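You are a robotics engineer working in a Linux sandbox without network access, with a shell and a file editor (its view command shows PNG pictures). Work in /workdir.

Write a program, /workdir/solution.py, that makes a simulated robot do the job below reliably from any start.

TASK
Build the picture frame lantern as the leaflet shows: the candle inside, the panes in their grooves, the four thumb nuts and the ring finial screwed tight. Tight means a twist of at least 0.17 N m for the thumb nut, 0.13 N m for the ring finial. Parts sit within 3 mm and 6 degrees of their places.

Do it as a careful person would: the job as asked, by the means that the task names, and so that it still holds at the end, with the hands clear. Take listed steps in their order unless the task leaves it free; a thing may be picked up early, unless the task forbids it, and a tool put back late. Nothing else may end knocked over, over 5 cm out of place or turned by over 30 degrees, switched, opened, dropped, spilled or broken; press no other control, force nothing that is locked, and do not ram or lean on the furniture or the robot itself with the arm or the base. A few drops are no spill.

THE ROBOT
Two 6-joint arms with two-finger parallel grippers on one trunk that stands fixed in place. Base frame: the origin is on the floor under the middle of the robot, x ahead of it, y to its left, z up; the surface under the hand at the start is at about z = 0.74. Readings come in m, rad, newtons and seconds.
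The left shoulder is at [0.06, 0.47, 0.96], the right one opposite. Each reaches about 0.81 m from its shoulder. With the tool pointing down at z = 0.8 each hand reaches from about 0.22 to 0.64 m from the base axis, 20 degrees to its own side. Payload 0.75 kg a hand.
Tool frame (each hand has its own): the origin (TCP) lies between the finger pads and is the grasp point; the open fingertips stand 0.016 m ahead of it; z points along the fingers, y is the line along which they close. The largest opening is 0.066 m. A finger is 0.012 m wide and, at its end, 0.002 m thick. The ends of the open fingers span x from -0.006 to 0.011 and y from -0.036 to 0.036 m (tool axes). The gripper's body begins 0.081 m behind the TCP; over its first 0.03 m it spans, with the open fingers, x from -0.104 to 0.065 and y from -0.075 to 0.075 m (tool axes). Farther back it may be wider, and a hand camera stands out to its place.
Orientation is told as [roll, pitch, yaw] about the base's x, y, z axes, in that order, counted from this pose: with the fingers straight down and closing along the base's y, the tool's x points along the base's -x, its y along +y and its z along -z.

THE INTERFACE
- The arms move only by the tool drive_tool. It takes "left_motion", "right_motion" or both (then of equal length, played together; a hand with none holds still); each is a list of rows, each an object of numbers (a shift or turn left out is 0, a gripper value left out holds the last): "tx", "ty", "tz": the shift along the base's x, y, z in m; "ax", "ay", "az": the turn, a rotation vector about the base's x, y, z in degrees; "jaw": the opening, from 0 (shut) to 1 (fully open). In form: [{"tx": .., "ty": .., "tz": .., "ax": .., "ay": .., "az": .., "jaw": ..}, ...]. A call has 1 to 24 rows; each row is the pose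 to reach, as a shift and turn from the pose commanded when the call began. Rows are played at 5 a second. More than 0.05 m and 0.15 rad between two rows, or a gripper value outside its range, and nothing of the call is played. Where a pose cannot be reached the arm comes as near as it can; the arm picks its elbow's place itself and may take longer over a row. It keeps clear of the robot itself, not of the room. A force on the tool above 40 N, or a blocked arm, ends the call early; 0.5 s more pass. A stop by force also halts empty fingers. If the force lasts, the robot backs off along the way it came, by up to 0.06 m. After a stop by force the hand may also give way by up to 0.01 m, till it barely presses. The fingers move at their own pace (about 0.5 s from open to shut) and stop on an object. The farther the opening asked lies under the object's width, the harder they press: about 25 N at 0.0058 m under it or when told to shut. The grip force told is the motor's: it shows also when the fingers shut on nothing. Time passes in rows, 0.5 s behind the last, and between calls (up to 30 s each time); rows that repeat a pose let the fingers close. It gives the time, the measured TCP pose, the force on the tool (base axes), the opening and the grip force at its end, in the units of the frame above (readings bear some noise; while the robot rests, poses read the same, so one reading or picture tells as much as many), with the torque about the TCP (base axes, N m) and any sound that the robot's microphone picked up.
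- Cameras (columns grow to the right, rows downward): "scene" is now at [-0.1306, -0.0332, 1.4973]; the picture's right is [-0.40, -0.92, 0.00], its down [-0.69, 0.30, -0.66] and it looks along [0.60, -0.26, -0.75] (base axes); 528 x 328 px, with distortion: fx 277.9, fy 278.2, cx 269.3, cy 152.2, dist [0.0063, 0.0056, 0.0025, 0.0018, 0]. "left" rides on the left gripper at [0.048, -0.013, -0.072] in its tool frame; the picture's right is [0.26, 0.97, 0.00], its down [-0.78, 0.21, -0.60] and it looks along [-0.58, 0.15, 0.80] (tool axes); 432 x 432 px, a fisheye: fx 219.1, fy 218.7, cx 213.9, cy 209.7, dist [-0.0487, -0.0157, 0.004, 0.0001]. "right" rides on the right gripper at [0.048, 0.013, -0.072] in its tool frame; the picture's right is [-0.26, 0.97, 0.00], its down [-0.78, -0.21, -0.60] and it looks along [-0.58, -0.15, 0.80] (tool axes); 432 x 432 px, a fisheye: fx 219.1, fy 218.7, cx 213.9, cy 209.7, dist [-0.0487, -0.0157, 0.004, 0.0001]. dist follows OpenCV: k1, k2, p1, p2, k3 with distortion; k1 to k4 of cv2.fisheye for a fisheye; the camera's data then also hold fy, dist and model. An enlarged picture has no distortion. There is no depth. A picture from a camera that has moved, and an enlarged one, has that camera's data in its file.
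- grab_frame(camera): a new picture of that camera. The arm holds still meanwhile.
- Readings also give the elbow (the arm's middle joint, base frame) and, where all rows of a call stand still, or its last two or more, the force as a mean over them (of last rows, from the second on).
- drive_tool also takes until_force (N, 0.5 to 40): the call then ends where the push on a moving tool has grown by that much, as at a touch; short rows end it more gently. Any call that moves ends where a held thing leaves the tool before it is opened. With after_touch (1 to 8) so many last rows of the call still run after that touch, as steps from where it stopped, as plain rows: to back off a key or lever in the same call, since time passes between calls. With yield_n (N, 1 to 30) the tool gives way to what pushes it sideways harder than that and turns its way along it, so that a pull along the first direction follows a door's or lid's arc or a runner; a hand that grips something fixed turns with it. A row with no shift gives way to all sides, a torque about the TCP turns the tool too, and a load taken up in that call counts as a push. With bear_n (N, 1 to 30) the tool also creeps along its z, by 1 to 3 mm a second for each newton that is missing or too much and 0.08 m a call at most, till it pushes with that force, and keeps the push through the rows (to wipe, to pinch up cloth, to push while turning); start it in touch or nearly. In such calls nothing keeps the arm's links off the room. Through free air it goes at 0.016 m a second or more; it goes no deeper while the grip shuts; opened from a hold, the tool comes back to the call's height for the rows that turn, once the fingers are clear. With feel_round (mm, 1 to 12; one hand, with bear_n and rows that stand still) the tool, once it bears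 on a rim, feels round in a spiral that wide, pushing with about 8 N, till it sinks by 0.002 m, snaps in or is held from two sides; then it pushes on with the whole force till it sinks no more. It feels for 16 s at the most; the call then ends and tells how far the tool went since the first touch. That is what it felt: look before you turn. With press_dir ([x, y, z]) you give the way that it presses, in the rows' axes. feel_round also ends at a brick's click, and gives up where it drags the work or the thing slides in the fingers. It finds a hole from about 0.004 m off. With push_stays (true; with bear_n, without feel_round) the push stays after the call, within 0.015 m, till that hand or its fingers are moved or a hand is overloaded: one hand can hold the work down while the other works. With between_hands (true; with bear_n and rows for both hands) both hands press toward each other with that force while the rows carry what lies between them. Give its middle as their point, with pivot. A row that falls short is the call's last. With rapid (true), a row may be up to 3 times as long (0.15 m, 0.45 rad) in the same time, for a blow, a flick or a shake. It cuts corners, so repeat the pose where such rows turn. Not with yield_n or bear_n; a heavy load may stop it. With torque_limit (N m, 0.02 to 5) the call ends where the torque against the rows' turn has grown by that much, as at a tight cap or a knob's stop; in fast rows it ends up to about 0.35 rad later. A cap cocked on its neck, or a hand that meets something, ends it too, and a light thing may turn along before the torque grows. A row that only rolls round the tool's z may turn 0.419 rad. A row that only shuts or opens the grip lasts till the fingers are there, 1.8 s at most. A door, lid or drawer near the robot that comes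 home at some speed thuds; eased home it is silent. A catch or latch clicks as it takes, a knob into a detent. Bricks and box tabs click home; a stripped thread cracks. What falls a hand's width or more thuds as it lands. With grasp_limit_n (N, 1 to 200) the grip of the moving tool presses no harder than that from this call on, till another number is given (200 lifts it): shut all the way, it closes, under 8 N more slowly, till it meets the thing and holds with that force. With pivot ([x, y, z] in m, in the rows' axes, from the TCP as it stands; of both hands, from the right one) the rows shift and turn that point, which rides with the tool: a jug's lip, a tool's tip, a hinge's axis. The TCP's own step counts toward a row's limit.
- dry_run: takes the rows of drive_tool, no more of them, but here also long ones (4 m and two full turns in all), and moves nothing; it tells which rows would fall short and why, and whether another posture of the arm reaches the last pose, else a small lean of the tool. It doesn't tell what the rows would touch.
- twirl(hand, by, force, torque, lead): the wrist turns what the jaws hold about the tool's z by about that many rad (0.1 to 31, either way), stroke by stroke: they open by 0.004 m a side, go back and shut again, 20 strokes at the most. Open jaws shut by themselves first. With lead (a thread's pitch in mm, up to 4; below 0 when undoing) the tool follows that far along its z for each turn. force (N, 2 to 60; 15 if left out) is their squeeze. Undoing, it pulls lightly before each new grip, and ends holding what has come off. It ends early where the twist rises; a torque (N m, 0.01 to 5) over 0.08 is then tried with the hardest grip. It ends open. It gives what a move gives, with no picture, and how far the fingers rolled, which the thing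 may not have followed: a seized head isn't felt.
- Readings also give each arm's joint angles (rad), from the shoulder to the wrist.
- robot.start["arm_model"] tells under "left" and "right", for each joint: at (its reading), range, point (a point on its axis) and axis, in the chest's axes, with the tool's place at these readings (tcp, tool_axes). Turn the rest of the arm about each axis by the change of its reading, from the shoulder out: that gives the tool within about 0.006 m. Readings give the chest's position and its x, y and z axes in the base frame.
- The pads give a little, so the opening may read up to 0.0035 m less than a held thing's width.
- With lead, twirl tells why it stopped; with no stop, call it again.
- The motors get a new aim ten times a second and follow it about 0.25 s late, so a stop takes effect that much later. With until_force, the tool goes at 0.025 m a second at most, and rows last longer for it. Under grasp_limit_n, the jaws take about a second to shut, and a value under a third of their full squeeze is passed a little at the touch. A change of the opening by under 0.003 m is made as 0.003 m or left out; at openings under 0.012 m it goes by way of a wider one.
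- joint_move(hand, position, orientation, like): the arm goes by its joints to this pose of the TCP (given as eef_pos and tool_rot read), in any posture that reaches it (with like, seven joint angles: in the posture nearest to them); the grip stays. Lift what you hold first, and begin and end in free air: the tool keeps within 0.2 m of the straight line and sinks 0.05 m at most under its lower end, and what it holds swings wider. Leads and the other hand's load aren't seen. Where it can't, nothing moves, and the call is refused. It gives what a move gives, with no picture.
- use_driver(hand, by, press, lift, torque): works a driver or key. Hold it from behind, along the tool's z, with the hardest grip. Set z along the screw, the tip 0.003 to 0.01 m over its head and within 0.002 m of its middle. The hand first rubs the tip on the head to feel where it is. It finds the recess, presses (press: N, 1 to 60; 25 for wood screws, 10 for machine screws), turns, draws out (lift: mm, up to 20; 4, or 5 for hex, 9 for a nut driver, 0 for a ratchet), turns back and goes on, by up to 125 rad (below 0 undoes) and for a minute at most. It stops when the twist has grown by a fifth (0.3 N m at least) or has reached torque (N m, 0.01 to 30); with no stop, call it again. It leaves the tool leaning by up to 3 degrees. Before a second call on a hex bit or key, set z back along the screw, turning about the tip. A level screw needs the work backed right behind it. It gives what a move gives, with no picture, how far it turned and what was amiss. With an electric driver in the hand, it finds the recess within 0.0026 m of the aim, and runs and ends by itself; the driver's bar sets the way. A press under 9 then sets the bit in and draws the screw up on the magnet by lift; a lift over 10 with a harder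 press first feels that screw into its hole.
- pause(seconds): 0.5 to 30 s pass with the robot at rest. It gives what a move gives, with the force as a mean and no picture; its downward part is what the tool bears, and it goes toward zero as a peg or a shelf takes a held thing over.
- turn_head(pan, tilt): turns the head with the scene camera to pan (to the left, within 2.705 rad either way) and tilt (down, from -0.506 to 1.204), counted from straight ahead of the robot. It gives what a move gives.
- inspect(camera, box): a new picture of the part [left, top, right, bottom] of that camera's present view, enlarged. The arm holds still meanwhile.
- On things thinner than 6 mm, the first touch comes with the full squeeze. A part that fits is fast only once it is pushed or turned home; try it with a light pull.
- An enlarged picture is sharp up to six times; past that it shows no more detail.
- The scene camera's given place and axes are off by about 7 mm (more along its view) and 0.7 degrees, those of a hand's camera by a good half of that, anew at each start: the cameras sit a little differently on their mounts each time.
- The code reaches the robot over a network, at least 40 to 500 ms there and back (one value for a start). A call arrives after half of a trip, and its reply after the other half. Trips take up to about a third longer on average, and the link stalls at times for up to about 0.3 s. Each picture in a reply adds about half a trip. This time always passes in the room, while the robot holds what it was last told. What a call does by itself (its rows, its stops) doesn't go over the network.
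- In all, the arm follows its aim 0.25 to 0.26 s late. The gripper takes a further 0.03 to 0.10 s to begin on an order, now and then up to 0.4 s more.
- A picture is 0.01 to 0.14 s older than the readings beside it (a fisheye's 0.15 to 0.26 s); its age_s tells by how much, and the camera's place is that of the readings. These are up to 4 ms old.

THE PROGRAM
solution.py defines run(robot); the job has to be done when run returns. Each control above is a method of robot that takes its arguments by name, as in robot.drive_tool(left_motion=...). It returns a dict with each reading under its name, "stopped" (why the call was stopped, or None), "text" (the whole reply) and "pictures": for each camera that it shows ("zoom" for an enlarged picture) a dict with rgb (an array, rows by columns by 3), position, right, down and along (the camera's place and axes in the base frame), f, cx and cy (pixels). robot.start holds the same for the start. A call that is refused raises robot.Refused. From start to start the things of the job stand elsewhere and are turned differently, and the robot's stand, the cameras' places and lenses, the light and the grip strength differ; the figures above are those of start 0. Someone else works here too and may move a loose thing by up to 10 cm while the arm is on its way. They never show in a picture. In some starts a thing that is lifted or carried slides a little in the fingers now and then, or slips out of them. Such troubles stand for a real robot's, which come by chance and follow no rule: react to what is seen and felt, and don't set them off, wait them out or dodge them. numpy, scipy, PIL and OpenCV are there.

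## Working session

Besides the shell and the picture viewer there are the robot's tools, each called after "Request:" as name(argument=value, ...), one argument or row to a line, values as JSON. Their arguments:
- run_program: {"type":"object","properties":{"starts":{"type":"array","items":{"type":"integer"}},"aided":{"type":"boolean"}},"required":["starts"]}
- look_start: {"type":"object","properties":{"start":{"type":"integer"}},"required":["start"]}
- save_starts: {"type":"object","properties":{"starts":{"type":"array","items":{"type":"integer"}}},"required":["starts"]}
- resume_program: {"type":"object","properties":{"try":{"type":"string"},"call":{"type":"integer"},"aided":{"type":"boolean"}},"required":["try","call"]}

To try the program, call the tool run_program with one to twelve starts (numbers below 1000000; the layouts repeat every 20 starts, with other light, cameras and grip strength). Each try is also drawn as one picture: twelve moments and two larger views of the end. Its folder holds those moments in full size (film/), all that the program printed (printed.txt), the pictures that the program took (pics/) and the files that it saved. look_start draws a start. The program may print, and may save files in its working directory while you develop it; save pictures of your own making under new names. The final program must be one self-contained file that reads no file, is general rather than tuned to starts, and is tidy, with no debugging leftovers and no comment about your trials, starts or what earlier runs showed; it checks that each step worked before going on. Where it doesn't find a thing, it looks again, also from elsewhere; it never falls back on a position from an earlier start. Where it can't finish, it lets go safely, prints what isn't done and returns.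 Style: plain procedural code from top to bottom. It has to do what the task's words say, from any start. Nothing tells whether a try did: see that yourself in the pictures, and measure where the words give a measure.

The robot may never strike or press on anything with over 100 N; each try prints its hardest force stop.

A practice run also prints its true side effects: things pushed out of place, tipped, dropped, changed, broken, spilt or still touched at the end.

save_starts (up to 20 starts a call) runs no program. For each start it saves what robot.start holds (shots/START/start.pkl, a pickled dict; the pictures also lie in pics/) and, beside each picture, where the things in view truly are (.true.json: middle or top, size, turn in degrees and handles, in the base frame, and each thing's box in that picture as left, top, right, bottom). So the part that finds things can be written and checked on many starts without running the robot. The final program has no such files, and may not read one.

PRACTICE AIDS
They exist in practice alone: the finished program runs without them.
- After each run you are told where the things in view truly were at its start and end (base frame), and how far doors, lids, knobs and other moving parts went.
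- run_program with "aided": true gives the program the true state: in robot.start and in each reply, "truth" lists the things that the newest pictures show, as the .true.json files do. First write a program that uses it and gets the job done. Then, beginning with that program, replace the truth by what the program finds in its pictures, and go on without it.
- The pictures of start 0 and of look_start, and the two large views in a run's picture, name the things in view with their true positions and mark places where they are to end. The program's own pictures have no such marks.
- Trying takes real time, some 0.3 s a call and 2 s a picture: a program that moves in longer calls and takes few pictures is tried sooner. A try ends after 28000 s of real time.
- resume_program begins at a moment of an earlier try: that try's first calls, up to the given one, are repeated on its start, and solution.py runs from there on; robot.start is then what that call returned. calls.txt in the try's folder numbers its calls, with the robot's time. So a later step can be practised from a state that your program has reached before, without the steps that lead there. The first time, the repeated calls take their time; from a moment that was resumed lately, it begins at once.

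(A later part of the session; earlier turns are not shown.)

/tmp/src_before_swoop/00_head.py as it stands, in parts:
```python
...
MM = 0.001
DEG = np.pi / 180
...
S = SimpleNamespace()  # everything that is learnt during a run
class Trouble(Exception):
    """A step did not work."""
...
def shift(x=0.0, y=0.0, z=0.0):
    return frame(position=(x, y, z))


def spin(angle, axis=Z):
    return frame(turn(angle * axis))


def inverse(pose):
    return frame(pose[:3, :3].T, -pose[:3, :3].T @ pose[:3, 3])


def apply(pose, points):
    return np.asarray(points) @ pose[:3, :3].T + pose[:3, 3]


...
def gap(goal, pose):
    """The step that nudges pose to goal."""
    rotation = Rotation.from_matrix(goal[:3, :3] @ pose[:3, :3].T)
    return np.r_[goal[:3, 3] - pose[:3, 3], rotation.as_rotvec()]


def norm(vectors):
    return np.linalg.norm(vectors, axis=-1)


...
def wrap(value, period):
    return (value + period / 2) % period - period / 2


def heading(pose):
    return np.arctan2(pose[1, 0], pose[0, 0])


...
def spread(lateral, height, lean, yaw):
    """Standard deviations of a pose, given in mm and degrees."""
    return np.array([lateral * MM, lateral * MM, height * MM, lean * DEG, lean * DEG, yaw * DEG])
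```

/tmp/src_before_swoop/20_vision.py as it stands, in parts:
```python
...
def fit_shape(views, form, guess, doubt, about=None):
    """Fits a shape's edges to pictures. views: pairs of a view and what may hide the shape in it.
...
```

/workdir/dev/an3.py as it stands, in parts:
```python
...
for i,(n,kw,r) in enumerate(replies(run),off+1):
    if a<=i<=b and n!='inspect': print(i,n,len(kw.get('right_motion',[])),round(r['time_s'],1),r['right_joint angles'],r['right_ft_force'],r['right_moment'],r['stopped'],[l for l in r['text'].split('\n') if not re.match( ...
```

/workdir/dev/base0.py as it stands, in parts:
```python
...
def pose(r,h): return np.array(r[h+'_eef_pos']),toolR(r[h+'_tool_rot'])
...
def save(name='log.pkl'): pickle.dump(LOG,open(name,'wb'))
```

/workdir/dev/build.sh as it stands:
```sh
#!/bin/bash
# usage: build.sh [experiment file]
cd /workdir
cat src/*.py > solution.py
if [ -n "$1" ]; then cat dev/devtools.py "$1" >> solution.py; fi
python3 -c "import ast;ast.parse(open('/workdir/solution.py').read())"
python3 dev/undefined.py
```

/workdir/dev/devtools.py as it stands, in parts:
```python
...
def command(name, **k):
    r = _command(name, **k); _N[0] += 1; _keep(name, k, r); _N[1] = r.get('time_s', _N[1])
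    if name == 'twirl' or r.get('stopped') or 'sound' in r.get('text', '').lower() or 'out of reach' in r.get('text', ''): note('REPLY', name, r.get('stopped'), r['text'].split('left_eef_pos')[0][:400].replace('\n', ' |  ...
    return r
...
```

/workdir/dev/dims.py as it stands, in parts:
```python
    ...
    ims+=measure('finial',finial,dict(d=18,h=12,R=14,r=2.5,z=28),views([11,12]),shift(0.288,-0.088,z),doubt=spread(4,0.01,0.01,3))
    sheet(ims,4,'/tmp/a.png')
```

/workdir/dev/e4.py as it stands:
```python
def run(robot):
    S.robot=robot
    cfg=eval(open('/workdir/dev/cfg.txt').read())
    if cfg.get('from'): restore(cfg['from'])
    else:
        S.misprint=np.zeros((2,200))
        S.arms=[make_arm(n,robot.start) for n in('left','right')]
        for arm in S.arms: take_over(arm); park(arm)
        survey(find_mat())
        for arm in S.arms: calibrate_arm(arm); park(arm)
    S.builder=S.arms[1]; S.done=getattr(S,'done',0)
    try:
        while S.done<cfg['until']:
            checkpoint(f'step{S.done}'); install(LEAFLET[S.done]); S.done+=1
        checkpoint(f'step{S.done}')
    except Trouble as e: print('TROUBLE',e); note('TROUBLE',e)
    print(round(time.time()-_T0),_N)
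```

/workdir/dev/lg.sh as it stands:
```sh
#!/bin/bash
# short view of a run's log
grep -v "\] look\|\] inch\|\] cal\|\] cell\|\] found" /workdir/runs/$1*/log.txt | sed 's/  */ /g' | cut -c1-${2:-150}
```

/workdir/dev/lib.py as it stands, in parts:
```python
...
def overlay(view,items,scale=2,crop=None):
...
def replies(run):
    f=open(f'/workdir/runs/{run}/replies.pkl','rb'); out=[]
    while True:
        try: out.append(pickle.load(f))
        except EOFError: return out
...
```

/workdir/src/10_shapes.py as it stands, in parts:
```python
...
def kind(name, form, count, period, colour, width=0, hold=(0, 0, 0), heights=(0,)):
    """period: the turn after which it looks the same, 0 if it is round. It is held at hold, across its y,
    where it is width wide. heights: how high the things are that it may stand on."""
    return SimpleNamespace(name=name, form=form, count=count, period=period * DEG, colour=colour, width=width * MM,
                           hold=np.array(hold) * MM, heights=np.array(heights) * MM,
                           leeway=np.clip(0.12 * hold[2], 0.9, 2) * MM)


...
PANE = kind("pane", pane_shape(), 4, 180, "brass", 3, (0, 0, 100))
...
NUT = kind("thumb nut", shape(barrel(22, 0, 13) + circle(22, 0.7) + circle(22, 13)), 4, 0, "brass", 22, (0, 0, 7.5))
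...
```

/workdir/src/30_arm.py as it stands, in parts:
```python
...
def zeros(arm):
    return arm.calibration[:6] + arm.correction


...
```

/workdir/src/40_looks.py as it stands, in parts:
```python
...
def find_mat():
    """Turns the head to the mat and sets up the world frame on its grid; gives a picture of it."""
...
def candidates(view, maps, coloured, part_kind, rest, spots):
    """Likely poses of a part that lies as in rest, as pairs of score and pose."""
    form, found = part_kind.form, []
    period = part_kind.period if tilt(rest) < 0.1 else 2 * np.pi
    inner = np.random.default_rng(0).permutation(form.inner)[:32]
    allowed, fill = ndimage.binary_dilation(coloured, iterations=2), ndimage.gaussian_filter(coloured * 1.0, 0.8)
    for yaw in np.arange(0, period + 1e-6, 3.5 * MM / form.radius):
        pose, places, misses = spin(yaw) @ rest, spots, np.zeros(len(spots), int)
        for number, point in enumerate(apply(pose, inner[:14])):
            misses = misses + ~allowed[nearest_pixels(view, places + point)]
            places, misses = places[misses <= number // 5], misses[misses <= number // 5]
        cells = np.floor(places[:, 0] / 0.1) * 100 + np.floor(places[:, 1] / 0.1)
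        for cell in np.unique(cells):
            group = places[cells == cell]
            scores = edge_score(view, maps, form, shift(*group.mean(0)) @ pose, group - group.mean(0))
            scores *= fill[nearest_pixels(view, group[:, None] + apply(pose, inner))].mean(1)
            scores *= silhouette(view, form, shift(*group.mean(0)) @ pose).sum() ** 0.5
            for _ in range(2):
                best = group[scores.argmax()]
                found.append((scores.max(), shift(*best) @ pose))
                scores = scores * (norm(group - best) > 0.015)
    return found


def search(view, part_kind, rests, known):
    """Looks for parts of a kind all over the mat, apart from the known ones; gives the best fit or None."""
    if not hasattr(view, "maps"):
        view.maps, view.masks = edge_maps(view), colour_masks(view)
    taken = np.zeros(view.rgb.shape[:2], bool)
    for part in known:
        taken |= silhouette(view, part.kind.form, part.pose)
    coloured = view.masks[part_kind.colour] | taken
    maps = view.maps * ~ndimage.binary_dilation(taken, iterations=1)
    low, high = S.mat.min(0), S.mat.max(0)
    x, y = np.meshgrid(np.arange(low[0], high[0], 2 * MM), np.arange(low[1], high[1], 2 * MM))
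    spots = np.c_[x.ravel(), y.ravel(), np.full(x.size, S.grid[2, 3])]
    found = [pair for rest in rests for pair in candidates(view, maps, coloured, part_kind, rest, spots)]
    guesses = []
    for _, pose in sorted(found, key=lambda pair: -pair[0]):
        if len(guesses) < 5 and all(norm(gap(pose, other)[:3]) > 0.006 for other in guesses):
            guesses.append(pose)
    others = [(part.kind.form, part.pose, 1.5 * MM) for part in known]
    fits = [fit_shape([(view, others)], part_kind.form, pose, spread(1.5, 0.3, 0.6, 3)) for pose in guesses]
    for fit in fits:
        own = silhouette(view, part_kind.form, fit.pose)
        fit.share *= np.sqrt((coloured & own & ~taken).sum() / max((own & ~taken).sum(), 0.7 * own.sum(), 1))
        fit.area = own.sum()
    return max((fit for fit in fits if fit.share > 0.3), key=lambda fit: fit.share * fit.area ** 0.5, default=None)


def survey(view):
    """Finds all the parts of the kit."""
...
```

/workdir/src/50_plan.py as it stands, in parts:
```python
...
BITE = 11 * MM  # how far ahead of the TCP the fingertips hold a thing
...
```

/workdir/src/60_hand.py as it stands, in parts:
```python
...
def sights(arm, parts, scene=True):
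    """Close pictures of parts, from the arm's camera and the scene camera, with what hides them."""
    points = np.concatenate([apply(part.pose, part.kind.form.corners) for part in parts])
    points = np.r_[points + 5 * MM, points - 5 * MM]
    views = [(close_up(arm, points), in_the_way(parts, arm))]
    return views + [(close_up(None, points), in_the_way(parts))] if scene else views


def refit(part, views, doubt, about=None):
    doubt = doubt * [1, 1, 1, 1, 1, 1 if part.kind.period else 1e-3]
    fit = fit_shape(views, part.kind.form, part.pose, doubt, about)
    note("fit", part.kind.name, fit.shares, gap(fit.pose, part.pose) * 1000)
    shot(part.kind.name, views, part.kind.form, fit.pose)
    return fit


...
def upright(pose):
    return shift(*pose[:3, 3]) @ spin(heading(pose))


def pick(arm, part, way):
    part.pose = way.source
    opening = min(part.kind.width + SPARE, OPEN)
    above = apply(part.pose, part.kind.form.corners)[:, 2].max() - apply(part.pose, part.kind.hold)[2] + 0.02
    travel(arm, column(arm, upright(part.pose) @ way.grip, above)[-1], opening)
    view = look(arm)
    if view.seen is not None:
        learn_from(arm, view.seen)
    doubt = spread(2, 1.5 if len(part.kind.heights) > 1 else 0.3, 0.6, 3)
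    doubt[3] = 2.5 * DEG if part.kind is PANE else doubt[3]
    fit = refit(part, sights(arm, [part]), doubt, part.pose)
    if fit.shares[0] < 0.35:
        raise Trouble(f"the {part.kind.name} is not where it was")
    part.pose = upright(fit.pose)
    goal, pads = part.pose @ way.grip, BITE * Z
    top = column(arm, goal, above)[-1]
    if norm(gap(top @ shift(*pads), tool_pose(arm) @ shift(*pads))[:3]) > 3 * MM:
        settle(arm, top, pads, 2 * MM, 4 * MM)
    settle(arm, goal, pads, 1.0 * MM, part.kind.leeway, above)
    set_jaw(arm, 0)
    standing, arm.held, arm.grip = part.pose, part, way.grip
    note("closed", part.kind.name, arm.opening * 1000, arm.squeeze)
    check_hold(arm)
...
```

```bash
cd /workdir; ls runs; ls runs/023*; cat runs/023*/printed.txt | tail -30; ls start0 start0/pics; cat dev/mock.py dev/lib.py
```

```text
002_start1
003_start0
004_start0
005_start0
005_start1
006_start2
007_start2
008_start2
008_start3
009_start2
009_start4
010_start0
010_start1
010_start2
010_start3
010_start4
010_start5
010_start6
010_start7
011_start3
012_start1
012_start17
012_start8
013_start1
014_start1
015_start1
016_start1
017_start1
018_start1
019_start1
020_start1
021_start2
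021_start3
022_start2
023_start2
calls.txt
cp_0062_step0.pkl
cp_0107_hover.pkl
cp_0120_step1.pkl
film
film.png
log.txt
pics
printed.txt
replies.pkl
sag.pkl
shots
solution.py
TROUBLE the beaded ring is not where it was
270 [124, 283.1, 12]
start0:
pics

start0/pics:
000_left.json
000_left.png
000_right.json
000_right.png
000_scene.json
000_scene.png
"""kinematic mock: catches python errors in motion code; pictures come from the saved start"""
import sys,pickle,numpy as np
G={}; exec(compile(open('/workdir/solution.py').read(),'solution.py','exec'),G)
class Mock:
    class Refused(Exception): pass
    def __init__(s,k=0):
        s.start=pickle.load(open(f'/workdir/shots/{k}/start.pkl','rb')); s.state={a:b for a,b in s.start.items() if a!='pictures'}; s.state.update(stopped=None,text='')
        s.arms={n:G['make_arm'](n,s.start) for n in('left','right')}; s.n=0
    def drive_tool(s,**k):
        for n,a in s.arms.items():
            rows=k.get(n+'_motion')
            if not rows: continue
            assert len(rows)<=24; p0=last=G['tool_pose'](a)
            for r in rows:
                p=G['nudge'](p0,np.array([r[x] for x in('tx','ty','tz','ax','ay','az')])*[1,1,1,*[np.pi/180]*3]); d=G['gap'](p,last); last=p
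                assert np.linalg.norm(d[:3])<=0.05 and np.linalg.norm(d[3:])<=0.15,d
                a.joints=G['solve_joints'](a,p,a.joints); s.n+=1
            q=np.zeros(7); q[G['JOINTS']]=a.joints
            s.state.update({n+'_joint angles':q,n+'_eef_pos':p[:3,3],n+'_tool_rot':G['Rotation'].from_matrix((p@G['FINGERS_DOWN'])[:3,:3]).as_euler('xyz')})
            print(n,len(rows),p[:3,3].round(3))
        return dict(s.state)
    def turn_head(s,**k): return dict(s.state)
    def grab_frame(s,camera): return dict(s.state,pictures={camera:s.start['pictures'][camera]})
    def inspect(s,camera,box):
        import cv2
        p=dict(s.start['pictures'][camera]); h,w=p['rgb'].shape[:2]; assert box[0]>=0 and box[1]>=0 and box[2]<=w and box[3]<=h,box
        z=w/(box[2]-box[0]); p['rgb']=cv2.resize(p['rgb'][box[1]:box[3],box[0]:box[2]],None,fx=z,fy=z); p.update(f=p['f']*z,fy=p['f']*z,cx=(p['cx']-box[0])*z,cy=(p['cy']-box[1])*z,model=None); print(box)
        return dict(s.state,pictures={'zoom':p})
if __name__=='__main__': G['run'](Mock())
import sys,glob,json,pickle,time,re
from PIL import Image
import os
for f in sorted(glob.glob('/workdir/src/*.py')):
    exec(compile(open(f).read(),f,'exec'))
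from plot import panel,sheet
np.set_printoptions(precision=2,suppress=True,linewidth=170)
S.grid=shift(0.003,-0.007,0.746); S.misprint=np.zeros((2,200))
def load(path):
    c=json.load(open(path+'.json')); c={k:(np.array(v) if isinstance(v,list) else v) for k,v in c.items()}
    c['rgb']=np.array(Image.open(path+'.png').convert('RGB')); return make_view(c)
def overlay(view,items,scale=2,crop=None):
    im=cv2.resize(np.asarray(view.rgb).clip(0,255).astype(np.uint8),None,fx=scale,fy=scale,interpolation=cv2.INTER_CUBIC); allp=[]
    for it in items:
        form,pose,others=it[:3]; col=it[3] if len(it)>3 else (255,0,0)
        _,p,a=visible_edges(view,form,pose,others)
        if not len(p): continue
        uv=(project(view,p)+0.5)*scale-0.5; allp.append(uv)
        for u in uv: cv2.circle(im,(int(u[0]*16),int(u[1]*16)),14,col,-1,cv2.LINE_AA,4)
    if crop and allp:
        a=np.concatenate(allp); c=(a.min(0)+a.max(0))/2; r=(a.max(0)-a.min(0)).max()/2+15
        M=np.array([[crop/2/r,0,crop/2-c[0]*crop/2/r],[0,crop/2/r,crop/2-c[1]*crop/2/r]])
        im=cv2.warpAffine(np.asarray(view.rgb).clip(0,255).astype(np.uint8),M@np.array([[scale,0,(scale-1)/2],[0,scale,(scale-1)/2],[0,0,1]]),(crop,crop),flags=cv2.INTER_CUBIC)
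        for it,uv in zip([i for i in items],allp):
            for u in uv@M[:,:2].T+M[:,2]: cv2.circle(im,(int(u[0]*16),int(u[1]*16)),14,it[3] if len(it)>3 else (255,0,0),-1,cv2.LINE_AA,4)
    return im

def note(*a): print(*[round(float(x), 2) if isinstance(x, (float, np.floating)) else x for x in a])
def replies(run):
    f=open(f'/workdir/runs/{run}/replies.pkl','rb'); out=[]
    while True:
        try: out.append(pickle.load(f))
        except EOFError: return out
def picture(r):
    p=dict(list(r[2]['pictures'].values())[0]); p['rgb']=cv2.imdecode(p['rgb'],1); return p
class _U(pickle.Unpickler):
    def persistent_load(self, n): return [k for k in KINDS if k.name == n][0]
def restore(path):
    d, n = _U(open(path, 'rb')).load(); vars(S).update(d); return n
```

View /workdir/start0/pics/000_scene.png

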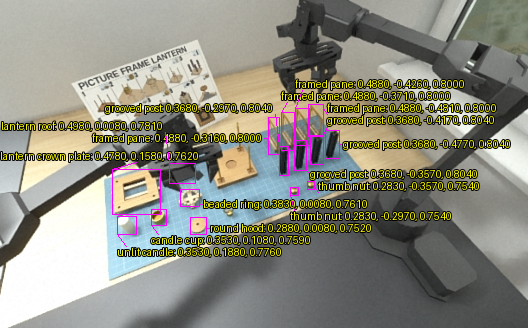

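```bash
cd /workdir; python3 - <<'E'
import re
p='src/60_hand.py'; s=open(p).read()
s=s.replace('''def pick(arm, part, way):
''','''def locate(arm, part):
    """Measures a loose part from close by. From afar, a part that stands higher looks like one that stands farther."""
    views, fits, guess = sights(arm, [part]), [], part.pose
    sight = part.pose[:3, 3] - S.scene.pose[:3, 3]
    doubt = spread(2, 1.0 if len(part.kind.heights) > 1 else 0.3, 0.6, 3)
    doubt[3] = 2.5 * DEG if part.kind is PANE else doubt[3]
    for height in S.grid[2, 3] + part.kind.heights:
        part.pose = shift(*sight * (height - guess[2, 3]) / sight[2]) @ guess
        fits.append(refit(part, views, doubt, part.pose))
    fit = max(fits, key=lambda fit: fit.shares[0])
    if fit.shares[0] < 0.35:
        raise Trouble(f"the {part.kind.name} is not where it was")
    part.pose = upright(fit.pose)


def pick(arm, part, way):
''')
a=s.index("    doubt = spread(2, 1.5 if len"); b=s.index("    goal, pads = part.pose @ way.grip, BITE * Z")
s=s[:a]+"    locate(arm, part)\n"+s[b:]
open(p,'w').write(s)
E
dev/build.sh dev/e4.py
```

```text
(no output)
```

Request:
run_program(
  starts=[2,3],
)

```text
start 2: the program crashed; ended at 21 s after 18 calls; force stops 0; side effects: none; picture: runs/024_start2/film.png
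truly, at the start (base frame, m): candle cup middle [0.353, 0.108, 0.759], turned -90.0 degrees; beaded ring middle [0.383, 0.008, 0.761], turned -90.0 degrees; unlit candle middle [0.353, 0.188, 0.776], turned -90.0 degrees; grooved post middle [0.368, -0.297, 0.804], turned -90.0 degrees; framed pane middle [0.488, -0.316, 0.8], turned 0.0 degrees; grooved post middle [0.368, -0.357, 0.804], turned -90.0 degrees; framed pane middle [0.488, -0.371, 0.8], turned 0.0 degrees; grooved post middle [0.368, -0.417, 0.804], turned -90.0 degrees; framed pane middle [0.488, -0.426, 0.8], turned 0.0 degrees; grooved post middle [0.368, -0.477, 0.804], turned -90.0 degrees; framed pane middle [0.488, -0.481, 0.8], turned 0.0 degrees; lantern crown plate middle [0.478, 0.158, 0.762], turned -90.0 degrees; lantern roof middle [0.498, 0.008, 0.781], turned -90.0 degrees; round hood middle [0.288, 0.008, 0.752], turned -90.0 degrees; thumb nut middle [0.283, -0.297, 0.754], turned -90.0 degrees; thumb nut middle [0.283, -0.357, 0.754], turned -90.0 degrees
truly, at the end (base frame, m): candle cup middle [0.353, 0.108, 0.759], turned -90.0 degrees; beaded ring middle [0.383, 0.008, 0.761], turned -90.0 degrees; unlit candle middle [0.353, 0.188, 0.776], turned -90.0 degrees; grooved post middle [0.368, -0.297, 0.804], turned -90.0 degrees; framed pane middle [0.488, -0.316, 0.8], turned 0.0 degrees; grooved post middle [0.368, -0.357, 0.804], turned -90.0 degrees; framed pane middle [0.488, -0.371, 0.8], turned 0.0 degrees; grooved post middle [0.368, -0.417, 0.804], turned -90.0 degrees; framed pane middle [0.488, -0.426, 0.8], turned 0.0 degrees; grooved post middle [0.368, -0.477, 0.804], turned -90.0 degrees; framed pane middle [0.488, -0.481, 0.8], turned 0.0 degrees; lantern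 crown plate middle [0.478, 0.158, 0.762], turned -90.0 degrees; lantern roof middle [0.498, 0.008, 0.781], turned -90.0 degrees; round hood middle [0.288, 0.008, 0.752], turned -90.0 degrees; thumb nut middle [0.283, -0.297, 0.754], turned -90.0 degrees; thumb nut middle [0.283, -0.357, 0.754], turned -90.0 degrees
Traceback (most recent call last):
  File "solution.py", line 1548, in run
    survey(find_mat())
    ~~~~~~^^^^^^^^^^^^
  File "solution.py", line 885, in survey
    raise Trouble(f"a {part_kind.name} is not in sight")
<run_path>.Trouble: a thumb nut is not in sight

start 3: the program ran to its end; ended at 592 s after 393 calls; force stops 0; side effects: none; picture: runs/024_start3/film.png
truly, at the start (base frame, m): candle cup middle [0.353, 0.108, 0.759], turned -90.0 degrees; beaded ring middle [0.383, 0.008, 0.761], turned -90.0 degrees; unlit candle middle [0.353, 0.188, 0.776], turned -90.0 degrees; grooved post middle [0.368, -0.297, 0.804], turned -90.0 degrees; framed pane middle [0.488, -0.316, 0.8], turned 0.0 degrees; grooved post middle [0.368, -0.357, 0.804], turned -90.0 degrees; framed pane middle [0.488, -0.371, 0.8], turned 0.0 degrees; grooved post middle [0.368, -0.417, 0.804], turned -90.0 degrees; framed pane middle [0.488, -0.426, 0.8], turned 0.0 degrees; grooved post middle [0.368, -0.477, 0.804], turned -90.0 degrees; framed pane middle [0.488, -0.481, 0.8], turned 0.0 degrees; lantern crown plate middle [0.478, 0.158, 0.762], turned -90.0 degrees; lantern roof middle [0.498, 0.008, 0.781], turned -90.0 degrees; round hood middle [0.288, 0.008, 0.752], turned -90.0 degrees; thumb nut middle [0.283, -0.297, 0.754], turned -90.0 degrees; thumb nut middle [0.283, -0.357, 0.754], turned -90.0 degrees
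truly, at the end (base frame, m): candle cup middle [0.452, -0.147, 0.771], turned -89.0 degrees; beaded ring middle [0.452, -0.148, 0.769], turned -101.0 degrees; unlit candle middle [0.452, -0.146, 0.792], turned -90.0 degrees; grooved post middle [0.502, -0.097, 0.816], turned -89.0 degrees; framed pane middle [0.502, -0.148, 0.818], turned 90.0 degrees; grooved post middle [0.502, -0.197, 0.816], turned -90.0 degrees; framed pane middle [0.452, -0.097, 0.818], turned 0.0 degrees; grooved post middle [0.402, -0.097, 0.816], turned -90.0 degrees; framed pane middle [0.408, -0.24, 0.791], turned -105.0 degrees; grooved post middle [0.402, -0.197, 0.816], turned -90.0 degrees; framed pane middle [0.488, -0.481, 0.8], turned 0.0 degrees; lantern crown plate middle [0.478, 0.158, 0.762], turned -90.0 degrees; lantern roof middle [0.498, 0.008, 0.781], turned -90.0 degrees; round hood middle [0.288, 0.008, 0.752], turned -90.0 degrees; thumb nut middle [0.283, -0.297, 0.754], turned -90.0 degrees; thumb nut middle [0.283, -0.357, 0.754], turned -90.0 degrees
TROUBLE the right arm was stopped on its way
756 [393, 591.6, 74]
```

```bash
cd /workdir; dev/lg.sh 024_start3 170 | tail -75; cat runs/024_start2/log.txt
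```

```text
[284 448s] lower 90.56 [-0.56 0.17 89.8 -1.76 0.77 -5.51] [1.2 1.4 1.2]
[285 450s] lower 54.8 [ 0.16 -0.11 54.88 0.6 1.23 -6.81] [1. 1.7 1.2]
[286 453s] lower 19.88 [ 0.22 -0.66 19.88 -3.95 -2.02 1.61] [0.2 0. 1.2]
[287 454s] lower 10.0 [ 0.02 0.28 9.89 4.74 0.71 -3.48] [0.6 0.7 1.4]
[288 456s] lower -3.0 [ 0.57 0.19 -0.19 3.45 -2.84 -2.27] [ 0. -0.1 8.1]
[291 456s] fit post [0.56 0.52] [ 0.14 -0.13 0.03 -0.56 -1.57 0.75]
[291 456s] fit post [0.57 0.56] [ 0.44 -0.24 0.01 -1.23 -3.77 0.37]
[291 456s] PLACED post [ 0.27 0.17 -0.06 2.96 -3.56 -1.63]
[294 461s] PLAN post 0.06 -0.93 -0.01 0.0
[299 467s] fit post [0.65 0.68] [ 0.03 0.54 0.04 5.72 5.64 19.51]
[300 470s] settle 0 [-0.96 0.67 -0.54 -2.97 4.27 6.04] [ 1.31 -13.95 -3.98 -2.08 -1.87 3.51]
[301 474s] settle 0 [-0.29 -0.23 0.21 3.02 1.98 -0.69] [ -0.51 -14.12 -4.42 0.98 0.06 -0.53]
[302 475s] closed post 18.7 33.2
[304 475s] fit post [0.54] [ 0.09 -0.24 -0.01 -8.03 -0.41 0.5 ]
[304 475s] grip [-0.59 -0.27 -0.73 4.81 -1.67 0.53]
[309 482s] fit post [0.5 0.74] [-0.85 0.35 -0.05 3.7 14.84 -0.49]
[309 482s] fit post [0.59 0.77] [-0.49 0.24 -2.25 4.2 18.71 1.66]
[311 482s] seat [0.71 0.69] [-0.09 0.14 -0.02 -0.24 -0.07 -0.45]
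[312 485s] settle 0 [-0.76 -0.21 0.85 -3.01 -2.06 0.39] [ 1.43 -17.13 -8.69 -1.46 1.9 1.66]
[313 487s] dip [ 0.7 0.33 -5.04 -4.9 -4.21 2.85] [1.4 0.2 1.6]
[314 489s] lower 92.96 [-0.11 -0.62 93.38 -4.06 0.34 0.98] [ 0.9 -0.3 0.4]
[315 491s] lower 58.38 [ 0.33 -0.11 58.55 -2.69 3.9 -0.68] [-0.5 0.5 0.6]
[316 494s] lower 23.55 [ 0.61 -0.64 24.13 -1.68 0.85 -3.29] [-0.3 1.4 1.2]
[317 495s] lower 10.0 [-0.27 0.19 10.88 -0.99 0.7 -0.69] [ 1.4 -0.7 1.6]
[318 497s] lower -3.0 [ 0.12 0.17 -0.29 2.07 2.5 -1.25] [-0.5 0.8 10.6]
[321 497s] fit post [0.57 0.82] [-0.05 -0.02 -0.05 -0.3 0.32 0.14]
[321 497s] fit post [0.57 0.82] [-0.15 0.02 -0.26 0.9 3.37 0.75]
[321 497s] PLACED post [-0.1 -0.08 -0.25 1.81 3.49 -1.78]
[324 501s] PLAN pane 3.47 0.05 89.95 10.0
[328 504s] fit pane [0.59 0.72] [ 0.52 -0.92 0.07 -7.39 0.46 -1.06]
[329 508s] settle 0 [-0.88 -0.13 -0.69 -0.35 0.85 0.23] [ 1.73 -15.59 -7.91 -1.62 -2.62 1.99]
[330 509s] closed pane 1.8 33.3
[332 509s] fit pane [0.59] [ 0.36 0.63 0. 0.17 2.89 10.96]
[332 509s] grip [ 0.87 0.29 0.5 -1.33 5.15 -10.99]
[338 518s] fit pane [0.59 0.69] [ 0.1 0.14 -0.25 0.68 -0.86 0.57]
[338 518s] fit pane [0.59 0.71] [ 0.23 0.12 -0.59 0.34 -0.72 -2.65]
[340 518s] seat [0.65 0.69] [-0.08 0.1 -0.02 -0.07 -0.07 0.78]
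[341 521s] settle 0 [ 0.2 0.3 -0.29 2.04 2.94 1.34] [ 0.62 -26.54 -1.58 0.71 -4.61 -2.96]
[342 523s] dip [-0.09 0.06 -5.37 -2.98 -3.89 4.51] [6.6 4.4 0.8]
[343 526s] lower 69.63 [ 0.82 -1.13 70.2 1.85 -4.52 1.05] [1.9 1.2 2. ]
[344 528s] lower 35.2 [ 0.14 0.67 37.25 4.82 -7.75 -1.73] [ 0.4 -0.6 0.9]
[345 530s] lower 10.0 [-0.02 -0.46 11.8 6.61 -3.72 -1.35] [0.8 1.8 1.3]
[346 531s] lower -3.0 [ 0.65 -0.51 0.27 3.57 -14.71 5.86] [1.5 1.1 7.2]
[349 531s] fit pane [0.54 0.71] [ 0.17 -0.49 -0.08 -2.54 -1.48 -0.06]
[349 531s] fit pane [0.56 0.73] [ 0.31 -0.34 -0.29 1.62 -2.26 -0.18]
[349 531s] PLACED pane [ 0.91 -1.01 0.29 0.71 -16.82 7.2 ]
[352 536s] PLAN pane 1.95 -0.16 0.01 10.0
[357 542s] fit pane [0.56 0.72] [ 1.07 -1.39 0.09 -9.78 1.35 1.06]
[358 544s] settle 0 [-0.76 -0.4 -0.96 -0.14 7.41 -1.2 ] [ -0.21 -19.13 -7.22 2.32 0.6 5.89]
[359 547s] settle 0 [-0.39 0.24 -1.2 2.48 4.05 5.62] [ -1.15 -17.32 -7.43 7.16 0.83 -3.42]
[360 548s] closed pane 1.8 33.2
[362 548s] fit pane [0.57] [ 0.98 -0.1 0.01 -2.85 2.45 4.78]
[362 548s] grip [ -0.11 0.24 0.97 -0.83 7.1 -11.23]
[367 555s] fit pane [0.61 0.52] [ 0.83 -0.11 0.04 -0.9 -7.23 -1.73]
[367 555s] fit pane [0.62 0.51] [ 0.89 -0.13 0.23 -1.2 -8.12 -1.94]
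[369 555s] seat [0.65 0.69] [-0.19 -0.03 -0.01 -0.1 -0.1 -0.27]
[370 558s] settle 0 [ 0.65 -0.23 1. -0.45 -7.71 5.75] [ 0.16 -20.98 -9.23 3.15 -0.83 2.31]
[371 560s] dip [ 0.78 1.21 -4.64 4.32 -1.21 4.19] [1.2 1.2 1.4]
[372 562s] lower 70.36 [-0.34 1.03 71.69 4.76 -1.25 0.94] [1.9 1.1 1.1]
[373 564s] lower 36.69 [-0.1 1.38 37.81 4.82 -1.73 0.81] [0. 1. 1.7]
[374 566s] lower 10.0 [-0.31 -1.23 9.22 1.95 -0.17 -0.87] [-3. -2.4 0.6]
[375 568s] lower -3.0 [ 0.85 1.24 0.45 6.24 -5.43 -0.3 ] [ 0.9 -0.6 6.3]
[378 568s] fit pane [0.54 0.06] [-0.27 -0.3 0.02 -2.27 2.58 -0.5 ]
[378 568s] fit pane [0.55 0. ] [ 2.3 -0.8 1.13 -7.17 -24.1 -2.85]
[378 568s] PLACED pane [ 0.49 0.93 0.36 4.26 -2.52 -0.19]
[381 572s] PLAN pane 0.08 -0.34 -0.01 0.0
[385 577s] fit pane [0.61 0.68] [ 1.08 -1.42 -0.12 -9. 0.41 4.3 ]
[386 579s] settle 0 [ 0.27 -0.44 -0.53 -2.72 1.11 -1.68] [ 0.29 -17.9 -8.97 1.26 1.46 1.48]
[387 582s] settle 0 [-1.19 0.06 -1.21 -0.15 2.83 -0.72] [ 0.52 -17.64 -6.36 1.36 0.42 2.13]
[388 584s] settle 1 [-0.58 -0.05 -1.01 -6.05 -1.51 -0.06] [ 2.5 -17.95 -3.17 -4.32 -3.2 7.41]
[389 585s] closed pane 1.8 32.7
[391 585s] fit pane [0.57] [ 0.58 -0.01 0. -0.05 0.86 5.95]
[391 585s] grip [-0.69 -0.13 0.47 2.88 -0.87 -5.03]
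[393 592s] REPLY drive_tool stopped in row 16 (right hand): the held thing left the tool; the commanded pose is now the measured one time_s: 591.6 | None
[393 592s] TROUBLE the right arm was stopped on its way
[1 1s] take_over [ -0.35 -11.34  -4.77  -1.18   1.08   0.85] ['time_s: 0.9']
[4 10s] take_over [ 0.03 -3.4  -2.37  0.42 -0.95  1.  ] ['time_s: 9.5']
[18 15s] found base 0.81 [ 458.9  -150.35  732.17] -0.44
[18 15s] found crown plate 0.84 [486.4  154.28 744.17] -0.44
[18 15s] found roof 0.76 [505.36   4.14 732.2 ] -0.46
[18 15s] found post 0.83 [ 372.32 -419.98  732.17] -0.7
[18 15s] found post 0.84 [ 373.03 -299.81  732.19] -0.71
[18 15s] found post 0.82 [ 372.66 -359.93  732.18] -0.84
[18 15s] found post 0.79 [ 371.7  -479.98  732.2 ] 88.67
[18 15s] found pane 0.65 [ 490.23 -484.06  732.19] -0.71
[18 15s] found pane 0.62 [ 490.28 -428.96  732.22] 179.29
[18 15s] found pane 0.57 [ 490.79 -374.25  732.22] -0.62
[18 15s] found pane 0.54 [ 491.2  -319.37  732.25] 179.48
[18 15s] found beaded ring 0.47 [390.56   5.11 742.19] 10.51
[18 15s] found candle 0.73 [362.33 185.74 732.17] -0.06
[18 15s] found hood 0.7 [295.66   5.85 732.22] 0.0
[18 15s] found candle cup 0.62 [361.37 105.26 732.15] 0.08
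[18 15s] found ring finial 0.6 [294.7  -89.13 732.2 ] 89.34
[18 15s] found thumb nut 0.61 [ 287.11 -419.11  732.23] 0.01
[18 15s] found thumb nut 0.6 [ 287.85 -299.1   732.29] -0.0
[18 15s] found thumb nut 0.59 [ 286.59 -479.23  732.18] -0.0
```

View /workdir/runs/024_start3/film.png

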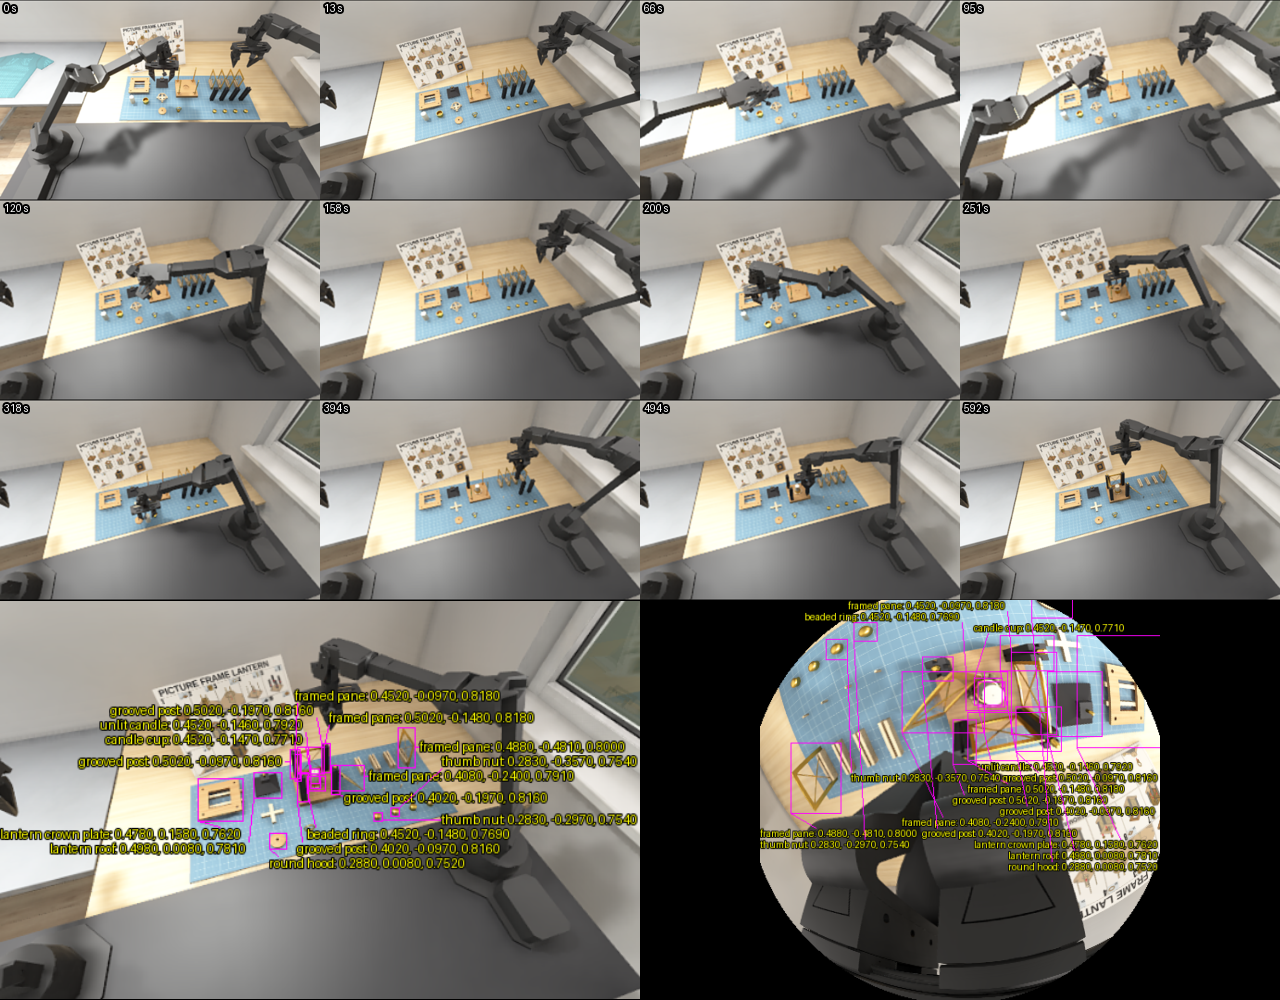

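```bash
cd /workdir; cat > dev/replay.py <<'E'
"""replays the recorded replies of a run to the present code (only valid while the calls are the same)"""
from lib import *
import lib
def shot(*a,**k): pass
def _sag(*a): pass
def checkpoint(*a): pass
def panorama_of(run):
    R=replies(run); heads=[i for i,r in enumerate(R) if r[0]=='turn_head']
    it=iter(R[heads[0]:])
    def command(name,**k):
        r=next(it); assert r[0]==name,(r[0],name); d=dict(r[2]); d['pictures']={c:{**p,'rgb':cv2.imdecode(p['rgb'],1)} for c,p in d['pictures'].items()}; return d
    lib.command=command; S.misprint=np.zeros((2,200))
    return find_mat()
E
cd dev; cat > t1.py <<'E'
from replay import *
v=panorama_of('024_start2')
try: survey(v)
except Trouble as e: print(e)
im=overlay(v,[(p.kind.form,p.pose,[]) for p in S.parts],1)
Image.fromarray(im).save('/tmp/a.png'); print(im.shape)
m=v.masks['brass']; Image.fromarray((m*255).astype(np.uint8)).save('/tmp/b.png')
R=replies('024_start3')
for r in R[388:393]: print(r[0],r[2]['time_s'],r[2]['right_eef_pos'],r[2]['right_grip_width'],r[2]['right_finger_force'],r[2]['text'][:200].split('left_eef')[0])
print([ (round(x['tx'],3),round(x['ty'],3),round(x['tz'],3)) for x in R[392][1]['right_motion']])
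print(R[392][2]['text'])
E
python3 t1.py | tail -32
```

```text
found base 0.81 [ 458.9  -150.35  732.17] -0.44
found crown plate 0.84 [486.4  154.28 744.17] -0.44
found roof 0.76 [505.36   4.14 732.2 ] -0.46
found post 0.83 [ 372.32 -419.98  732.17] -0.7
found post 0.84 [ 373.03 -299.81  732.19] -0.71
found post 0.82 [ 372.66 -359.93  732.18] -0.84
found post 0.79 [ 371.7  -479.98  732.2 ] 88.67
found pane 0.65 [ 490.23 -484.06  732.19] -0.71
found pane 0.62 [ 490.28 -428.96  732.22] 179.29
found pane 0.57 [ 490.79 -374.25  732.22] -0.62
found pane 0.54 [ 491.2  -319.37  732.25] 179.48
found beaded ring 0.47 [390.56   5.11 742.19] 10.51
found candle 0.73 [362.33 185.74 732.17] -0.06
found hood 0.7 [295.66   5.85 732.22] 0.0
found candle cup 0.62 [361.37 105.26 732.15] 0.08
found ring finial 0.6 [294.7  -89.13 732.2 ] 89.34
found thumb nut 0.61 [ 287.11 -419.11  732.23] 0.01
found thumb nut 0.6 [ 287.85 -299.1   732.29] -0.0
found thumb nut 0.59 [ 286.59 -479.23  732.18] -0.0
a thumb nut is not in sight
(666, 1243, 3)
drive_tool 585.1 [0.4877, -0.4268, 0.8576] 0.0018 32.7 time_s: 585.1
Traceback (most recent call last):
  File "/workdir/dev/t1.py", line 9, in <module>
    for r in R[388:393]: print(r[0],r[2]['time_s'],r[2]['right_eef_pos'],r[2]['right_grip_width'],r[2]['right_finger_force'],r[2]['text'][:200].split('left_eef')[0])
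                                    ~~~~^^^^^^^^^^
KeyError: 'time_s'
```

View /tmp/a.png

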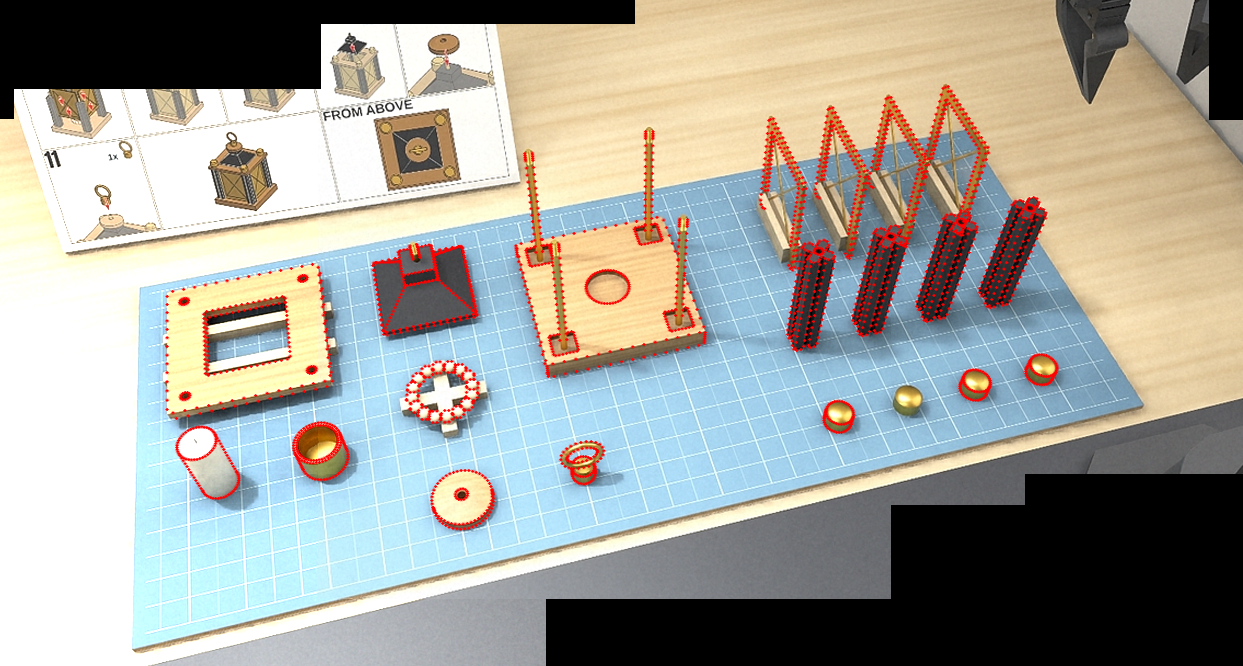

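```bash
cd /workdir/dev; cat > t1.py <<'E'
from replay import *
v=panorama_of('024_start2')
lib.note=lambda *a:0
try: survey(v)
except Trouble as e: print(e)
_c=lib.candidates
def cand(*a):
    f=_c(*a)
    for s,p in sorted(f,key=lambda x:-x[0])[:12]: print(round(s,2),p[:3,3]*1000)
    return f
lib.candidates=cand
_f=lib.fit_shape
def ff(*a):
    r=_f(*a); print('fit',r.share,r.pose[:3,3]*1000); return r
lib.fit_shape=ff
search(v,NUT,[np.eye(4)],S.parts)
m=v.masks; Image.fromarray((np.stack([m['brass'],m['dark'],m['pale']],-1)*255).astype(np.uint8)).save('/tmp/b.png')
R=replies('024_start3')
print([ (round(x['tx'],3),round(x['ty'],3),round(x['tz'],3)) for x in R[391][1]['right_motion']])
print([ (round(x['tx'],3),round(x['ty'],3),round(x['tz'],3)) for x in R[392][1]['right_motion']])
print(R[392][2]['text'])
E
python3 t1.py | tail -52
```

```text
a thumb nut is not in sight
14.75 [ 282.68 -355.92  732.2 ]
8.15 [472.68 -27.92 732.2 ]
7.35 [284.68  -7.92 732.2 ]
7.17 [292.68 -89.92 732.2 ]
6.84 [354.68  92.08 732.2 ]
6.5 [370.68  10.08 732.2 ]
5.87 [430.68  96.08 732.2 ]
5.3 [474.68  36.08 732.2 ]
5.23 [ 284.68 -303.92  732.2 ]
5.01 [430.68 100.08 732.2 ]
4.93 [ 456.68 -323.92  732.2 ]
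4.89 [528.68  94.08 732.2 ]
fit 0.3176351407289479 [ 281.02 -354.21  732.14]
fit 0.5411986150448654 [473.4  -28.52 732.23]
fit 0.25710002127793147 [285.14  -6.48 732.21]
fit 0.3022478772428367 [293.76 -90.81 732.23]
fit 0.3247888312807561 [354.42  91.19 732.19]
[(0.004, 0.0, 0.038), (0.003, 0.0, 0.062), (0.002, -0.0, 0.084), (0.002, -0.0, 0.105), (0.001, -0.0, 0.124), (0.0, -0.0, 0.142), (-0.0, -0.0, 0.157), (-0.0, -0.0, 0.169), (-0.001, -0.001, 0.177), (-0.001, -0.001, 0.177), (-0.001, -0.001, 0.177)]
[(0.004, 0.028, -0.008), (0.005, 0.053, -0.007), (0.004, 0.078, -0.007), (0.002, 0.102, -0.006), (-0.001, 0.124, -0.006), (-0.005, 0.145, -0.006), (-0.01, 0.165, -0.006), (-0.016, 0.184, -0.006), (-0.021, 0.201, -0.006), (-0.028, 0.217, -0.006), (-0.034, 0.231, -0.006), (-0.035, 0.233, -0.02), (-0.035, 0.233, -0.031), (-0.035, 0.233, -0.037), (-0.035, 0.233, -0.037), (-0.035, 0.233, -0.037)]
time_s: 591.6
left_eef_pos: [0.3216, 0.4788, 1.0566]
left_tool_rot: [0.018, -0.037, 0.047]
left_ft_force: [0.5, -0.5, -0.1]
left_mean force: [-0.15, -0.02, -0.11]
left_moment: [0.0, 0.02, 0.0]
left_grip_width: 0.0445
left_finger_force: 0.0
left_joint angles: [-0.019, -0.344, 0.0, 1.936, -0.019, 1.515, 0.028]
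left_elbow: [0.0151, 0.4689, 1.262]
right_eef_pos: [0.4533, -0.1953, 0.9952]
right_tool_rot: [-0.005, -0.021, -0.049]
right_ft_force: [0.5, -0.1, 1.9]
right_mean force: [1.02, 0.2, 1.94]
right_moment: [0.01, 0.03, 0.05]
right_grip_width: 0.0
right_finger_force: 24.9
right_joint angles: [0.616, 0.424, 0.0, 1.194, -0.017, 1.511, 0.665]
right_elbow: [0.2051, -0.367, 1.2091]
right joints allow a turn about the tool's z of: [2.269, -3.665]
chest position: [-0.0001, -0.0001, 0.9601]
chest axes: [[1.0, 0.0, 0.0], [0.0, 1.0, 0.0], [0.0, 0.0, 1.0]]
head pan, tilt: [-0.284, 0.901]
stopped in row 16 (right hand): the held thing left the tool; the commanded pose is now the measured one
```

```bash
cd /workdir; python3 - <<'E'
p='src/40_looks.py'; s=open(p).read()
s=s.replace('''            for _ in range(2):
                best = group[scores.argmax()]
                found.append((scores.max(), shift(*best) @ pose))
                scores = scores * (norm(group - best) > 0.015)''','''            for apart in (4 * MM, 15 * MM, 0):
                best = group[scores.argmax()]
                found.append((scores.max(), shift(*best) @ pose))
                scores = scores * (norm(group - best) > apart)''')
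s=s.replace("if len(guesses) < 5 and all(norm(gap(pose, other)[:3]) > 0.006 for other in guesses):","if len(guesses) < 7 and all(norm(gap(pose, other)[:3]) > 4 * MM for other in guesses):")
s=s.replace("fits = [fit_shape([(view, others)], part_kind.form, pose, spread(1.5, 0.3, 0.6, 3)) for pose in guesses]","fits = [fit_shape([(view, others)], part_kind.form, pose, spread(2.5, 0.3, 0.6, 3)) for pose in guesses]")
open(p,'w').write(s)
E
cd dev; cat > t1.py <<'E'
from replay import *
import glob
for run in sys.argv[1:]:
    v=panorama_of(run); t=time.time()
    lib.note=lambda *a:0
    out=[]; lib.note=lambda *a: out.append(a) if a[0]=='found' else 0
    try: survey(v)
    except Trouble as e: print(e)
    b=S.parts[0].pose
    b=shift(*b[:3,3])@spin(wrap(heading(b),np.pi/2))
    print(run,round(time.time()-t),' '.join(f"{a[1][-4:]}:{a[2]:.2f}({int(round(q[0]))},{int(round(q[1]))},{int(round(q[2]))})" for a in out[1:] for q in [apply(inverse(b),a[3]/1000)*1000]))
E
ls ../runs/*/replies.pkl | wc -l; python3 t1.py 024_start2 024_start3 023_start2 021_start3 2>&1 | tail
```

```text
13
024_start2 35 late:0.84(25,305,12) roof:0.76(45,155,0) post:0.82(-85,-270,0) post:0.84(-85,-150,0) post:0.82(-85,-210,0) post:0.79(-85,-330,0) pane:0.65(34,-333,0) pane:0.62(34,-278,0) pane:0.57(34,-224,0) pane:0.58(35,-170,0) ring:0.47(-62,155,0) ndle:0.72(-99,335,0) hood:0.70(-164,155,0)  cup:0.62(-100,255,0) nial:0.60(-165,60,0)  nut:0.61(-170,-270,0)  nut:0.60(-170,-150,0)  nut:0.59(-170,-330,0)  nut:0.59(-170,-210,0)
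024_start3 34 late:0.82(25,305,12) roof:0.73(45,155,0) post:0.81(-85,-270,0) post:0.84(-84,-150,0) post:0.80(-85,-210,0) post:0.77(-85,-330,0) pane:0.62(34,-334,0) pane:0.62(33,-278,0) pane:0.59(34,-224,0) pane:0.56(34,-169,0) ring:0.44(-69,155,10) ndle:0.65(-99,335,0) hood:0.68(-165,155,0)  cup:0.59(-100,255,0) nial:0.61(-165,60,0)  nut:0.60(-170,-330,0)  nut:0.57(-170,-210,0)  nut:0.57(-170,-150,0)  nut:0.57(-170,-270,0)
023_start2 34 late:0.85(25,305,12) roof:0.77(45,155,0) post:0.82(-85,-270,0) post:0.80(-85,-330,0) post:0.82(-85,-210,0) post:0.82(-85,-150,0) pane:0.66(34,-333,0) pane:0.62(34,-279,0) pane:0.58(34,-224,0) pane:0.59(35,-170,0) ring:0.47(-69,155,10) ndle:0.74(-99,335,0) hood:0.71(-164,155,0)  cup:0.61(-99,255,0) nial:0.61(-165,60,0)  nut:0.64(-170,-270,0)  nut:0.61(-169,-150,0)  nut:0.60(-170,-210,0)  nut:0.61(-170,-330,0)
Traceback (most recent call last):
  File "/workdir/dev/t1.py", line 4, in <module>
    v=panorama_of(run); t=time.time()
  File "/workdir/dev/replay.py", line 9, in panorama_of
    it=iter(R[heads[0]:])
              ~~~~~^^^
IndexError: list index out of range
```

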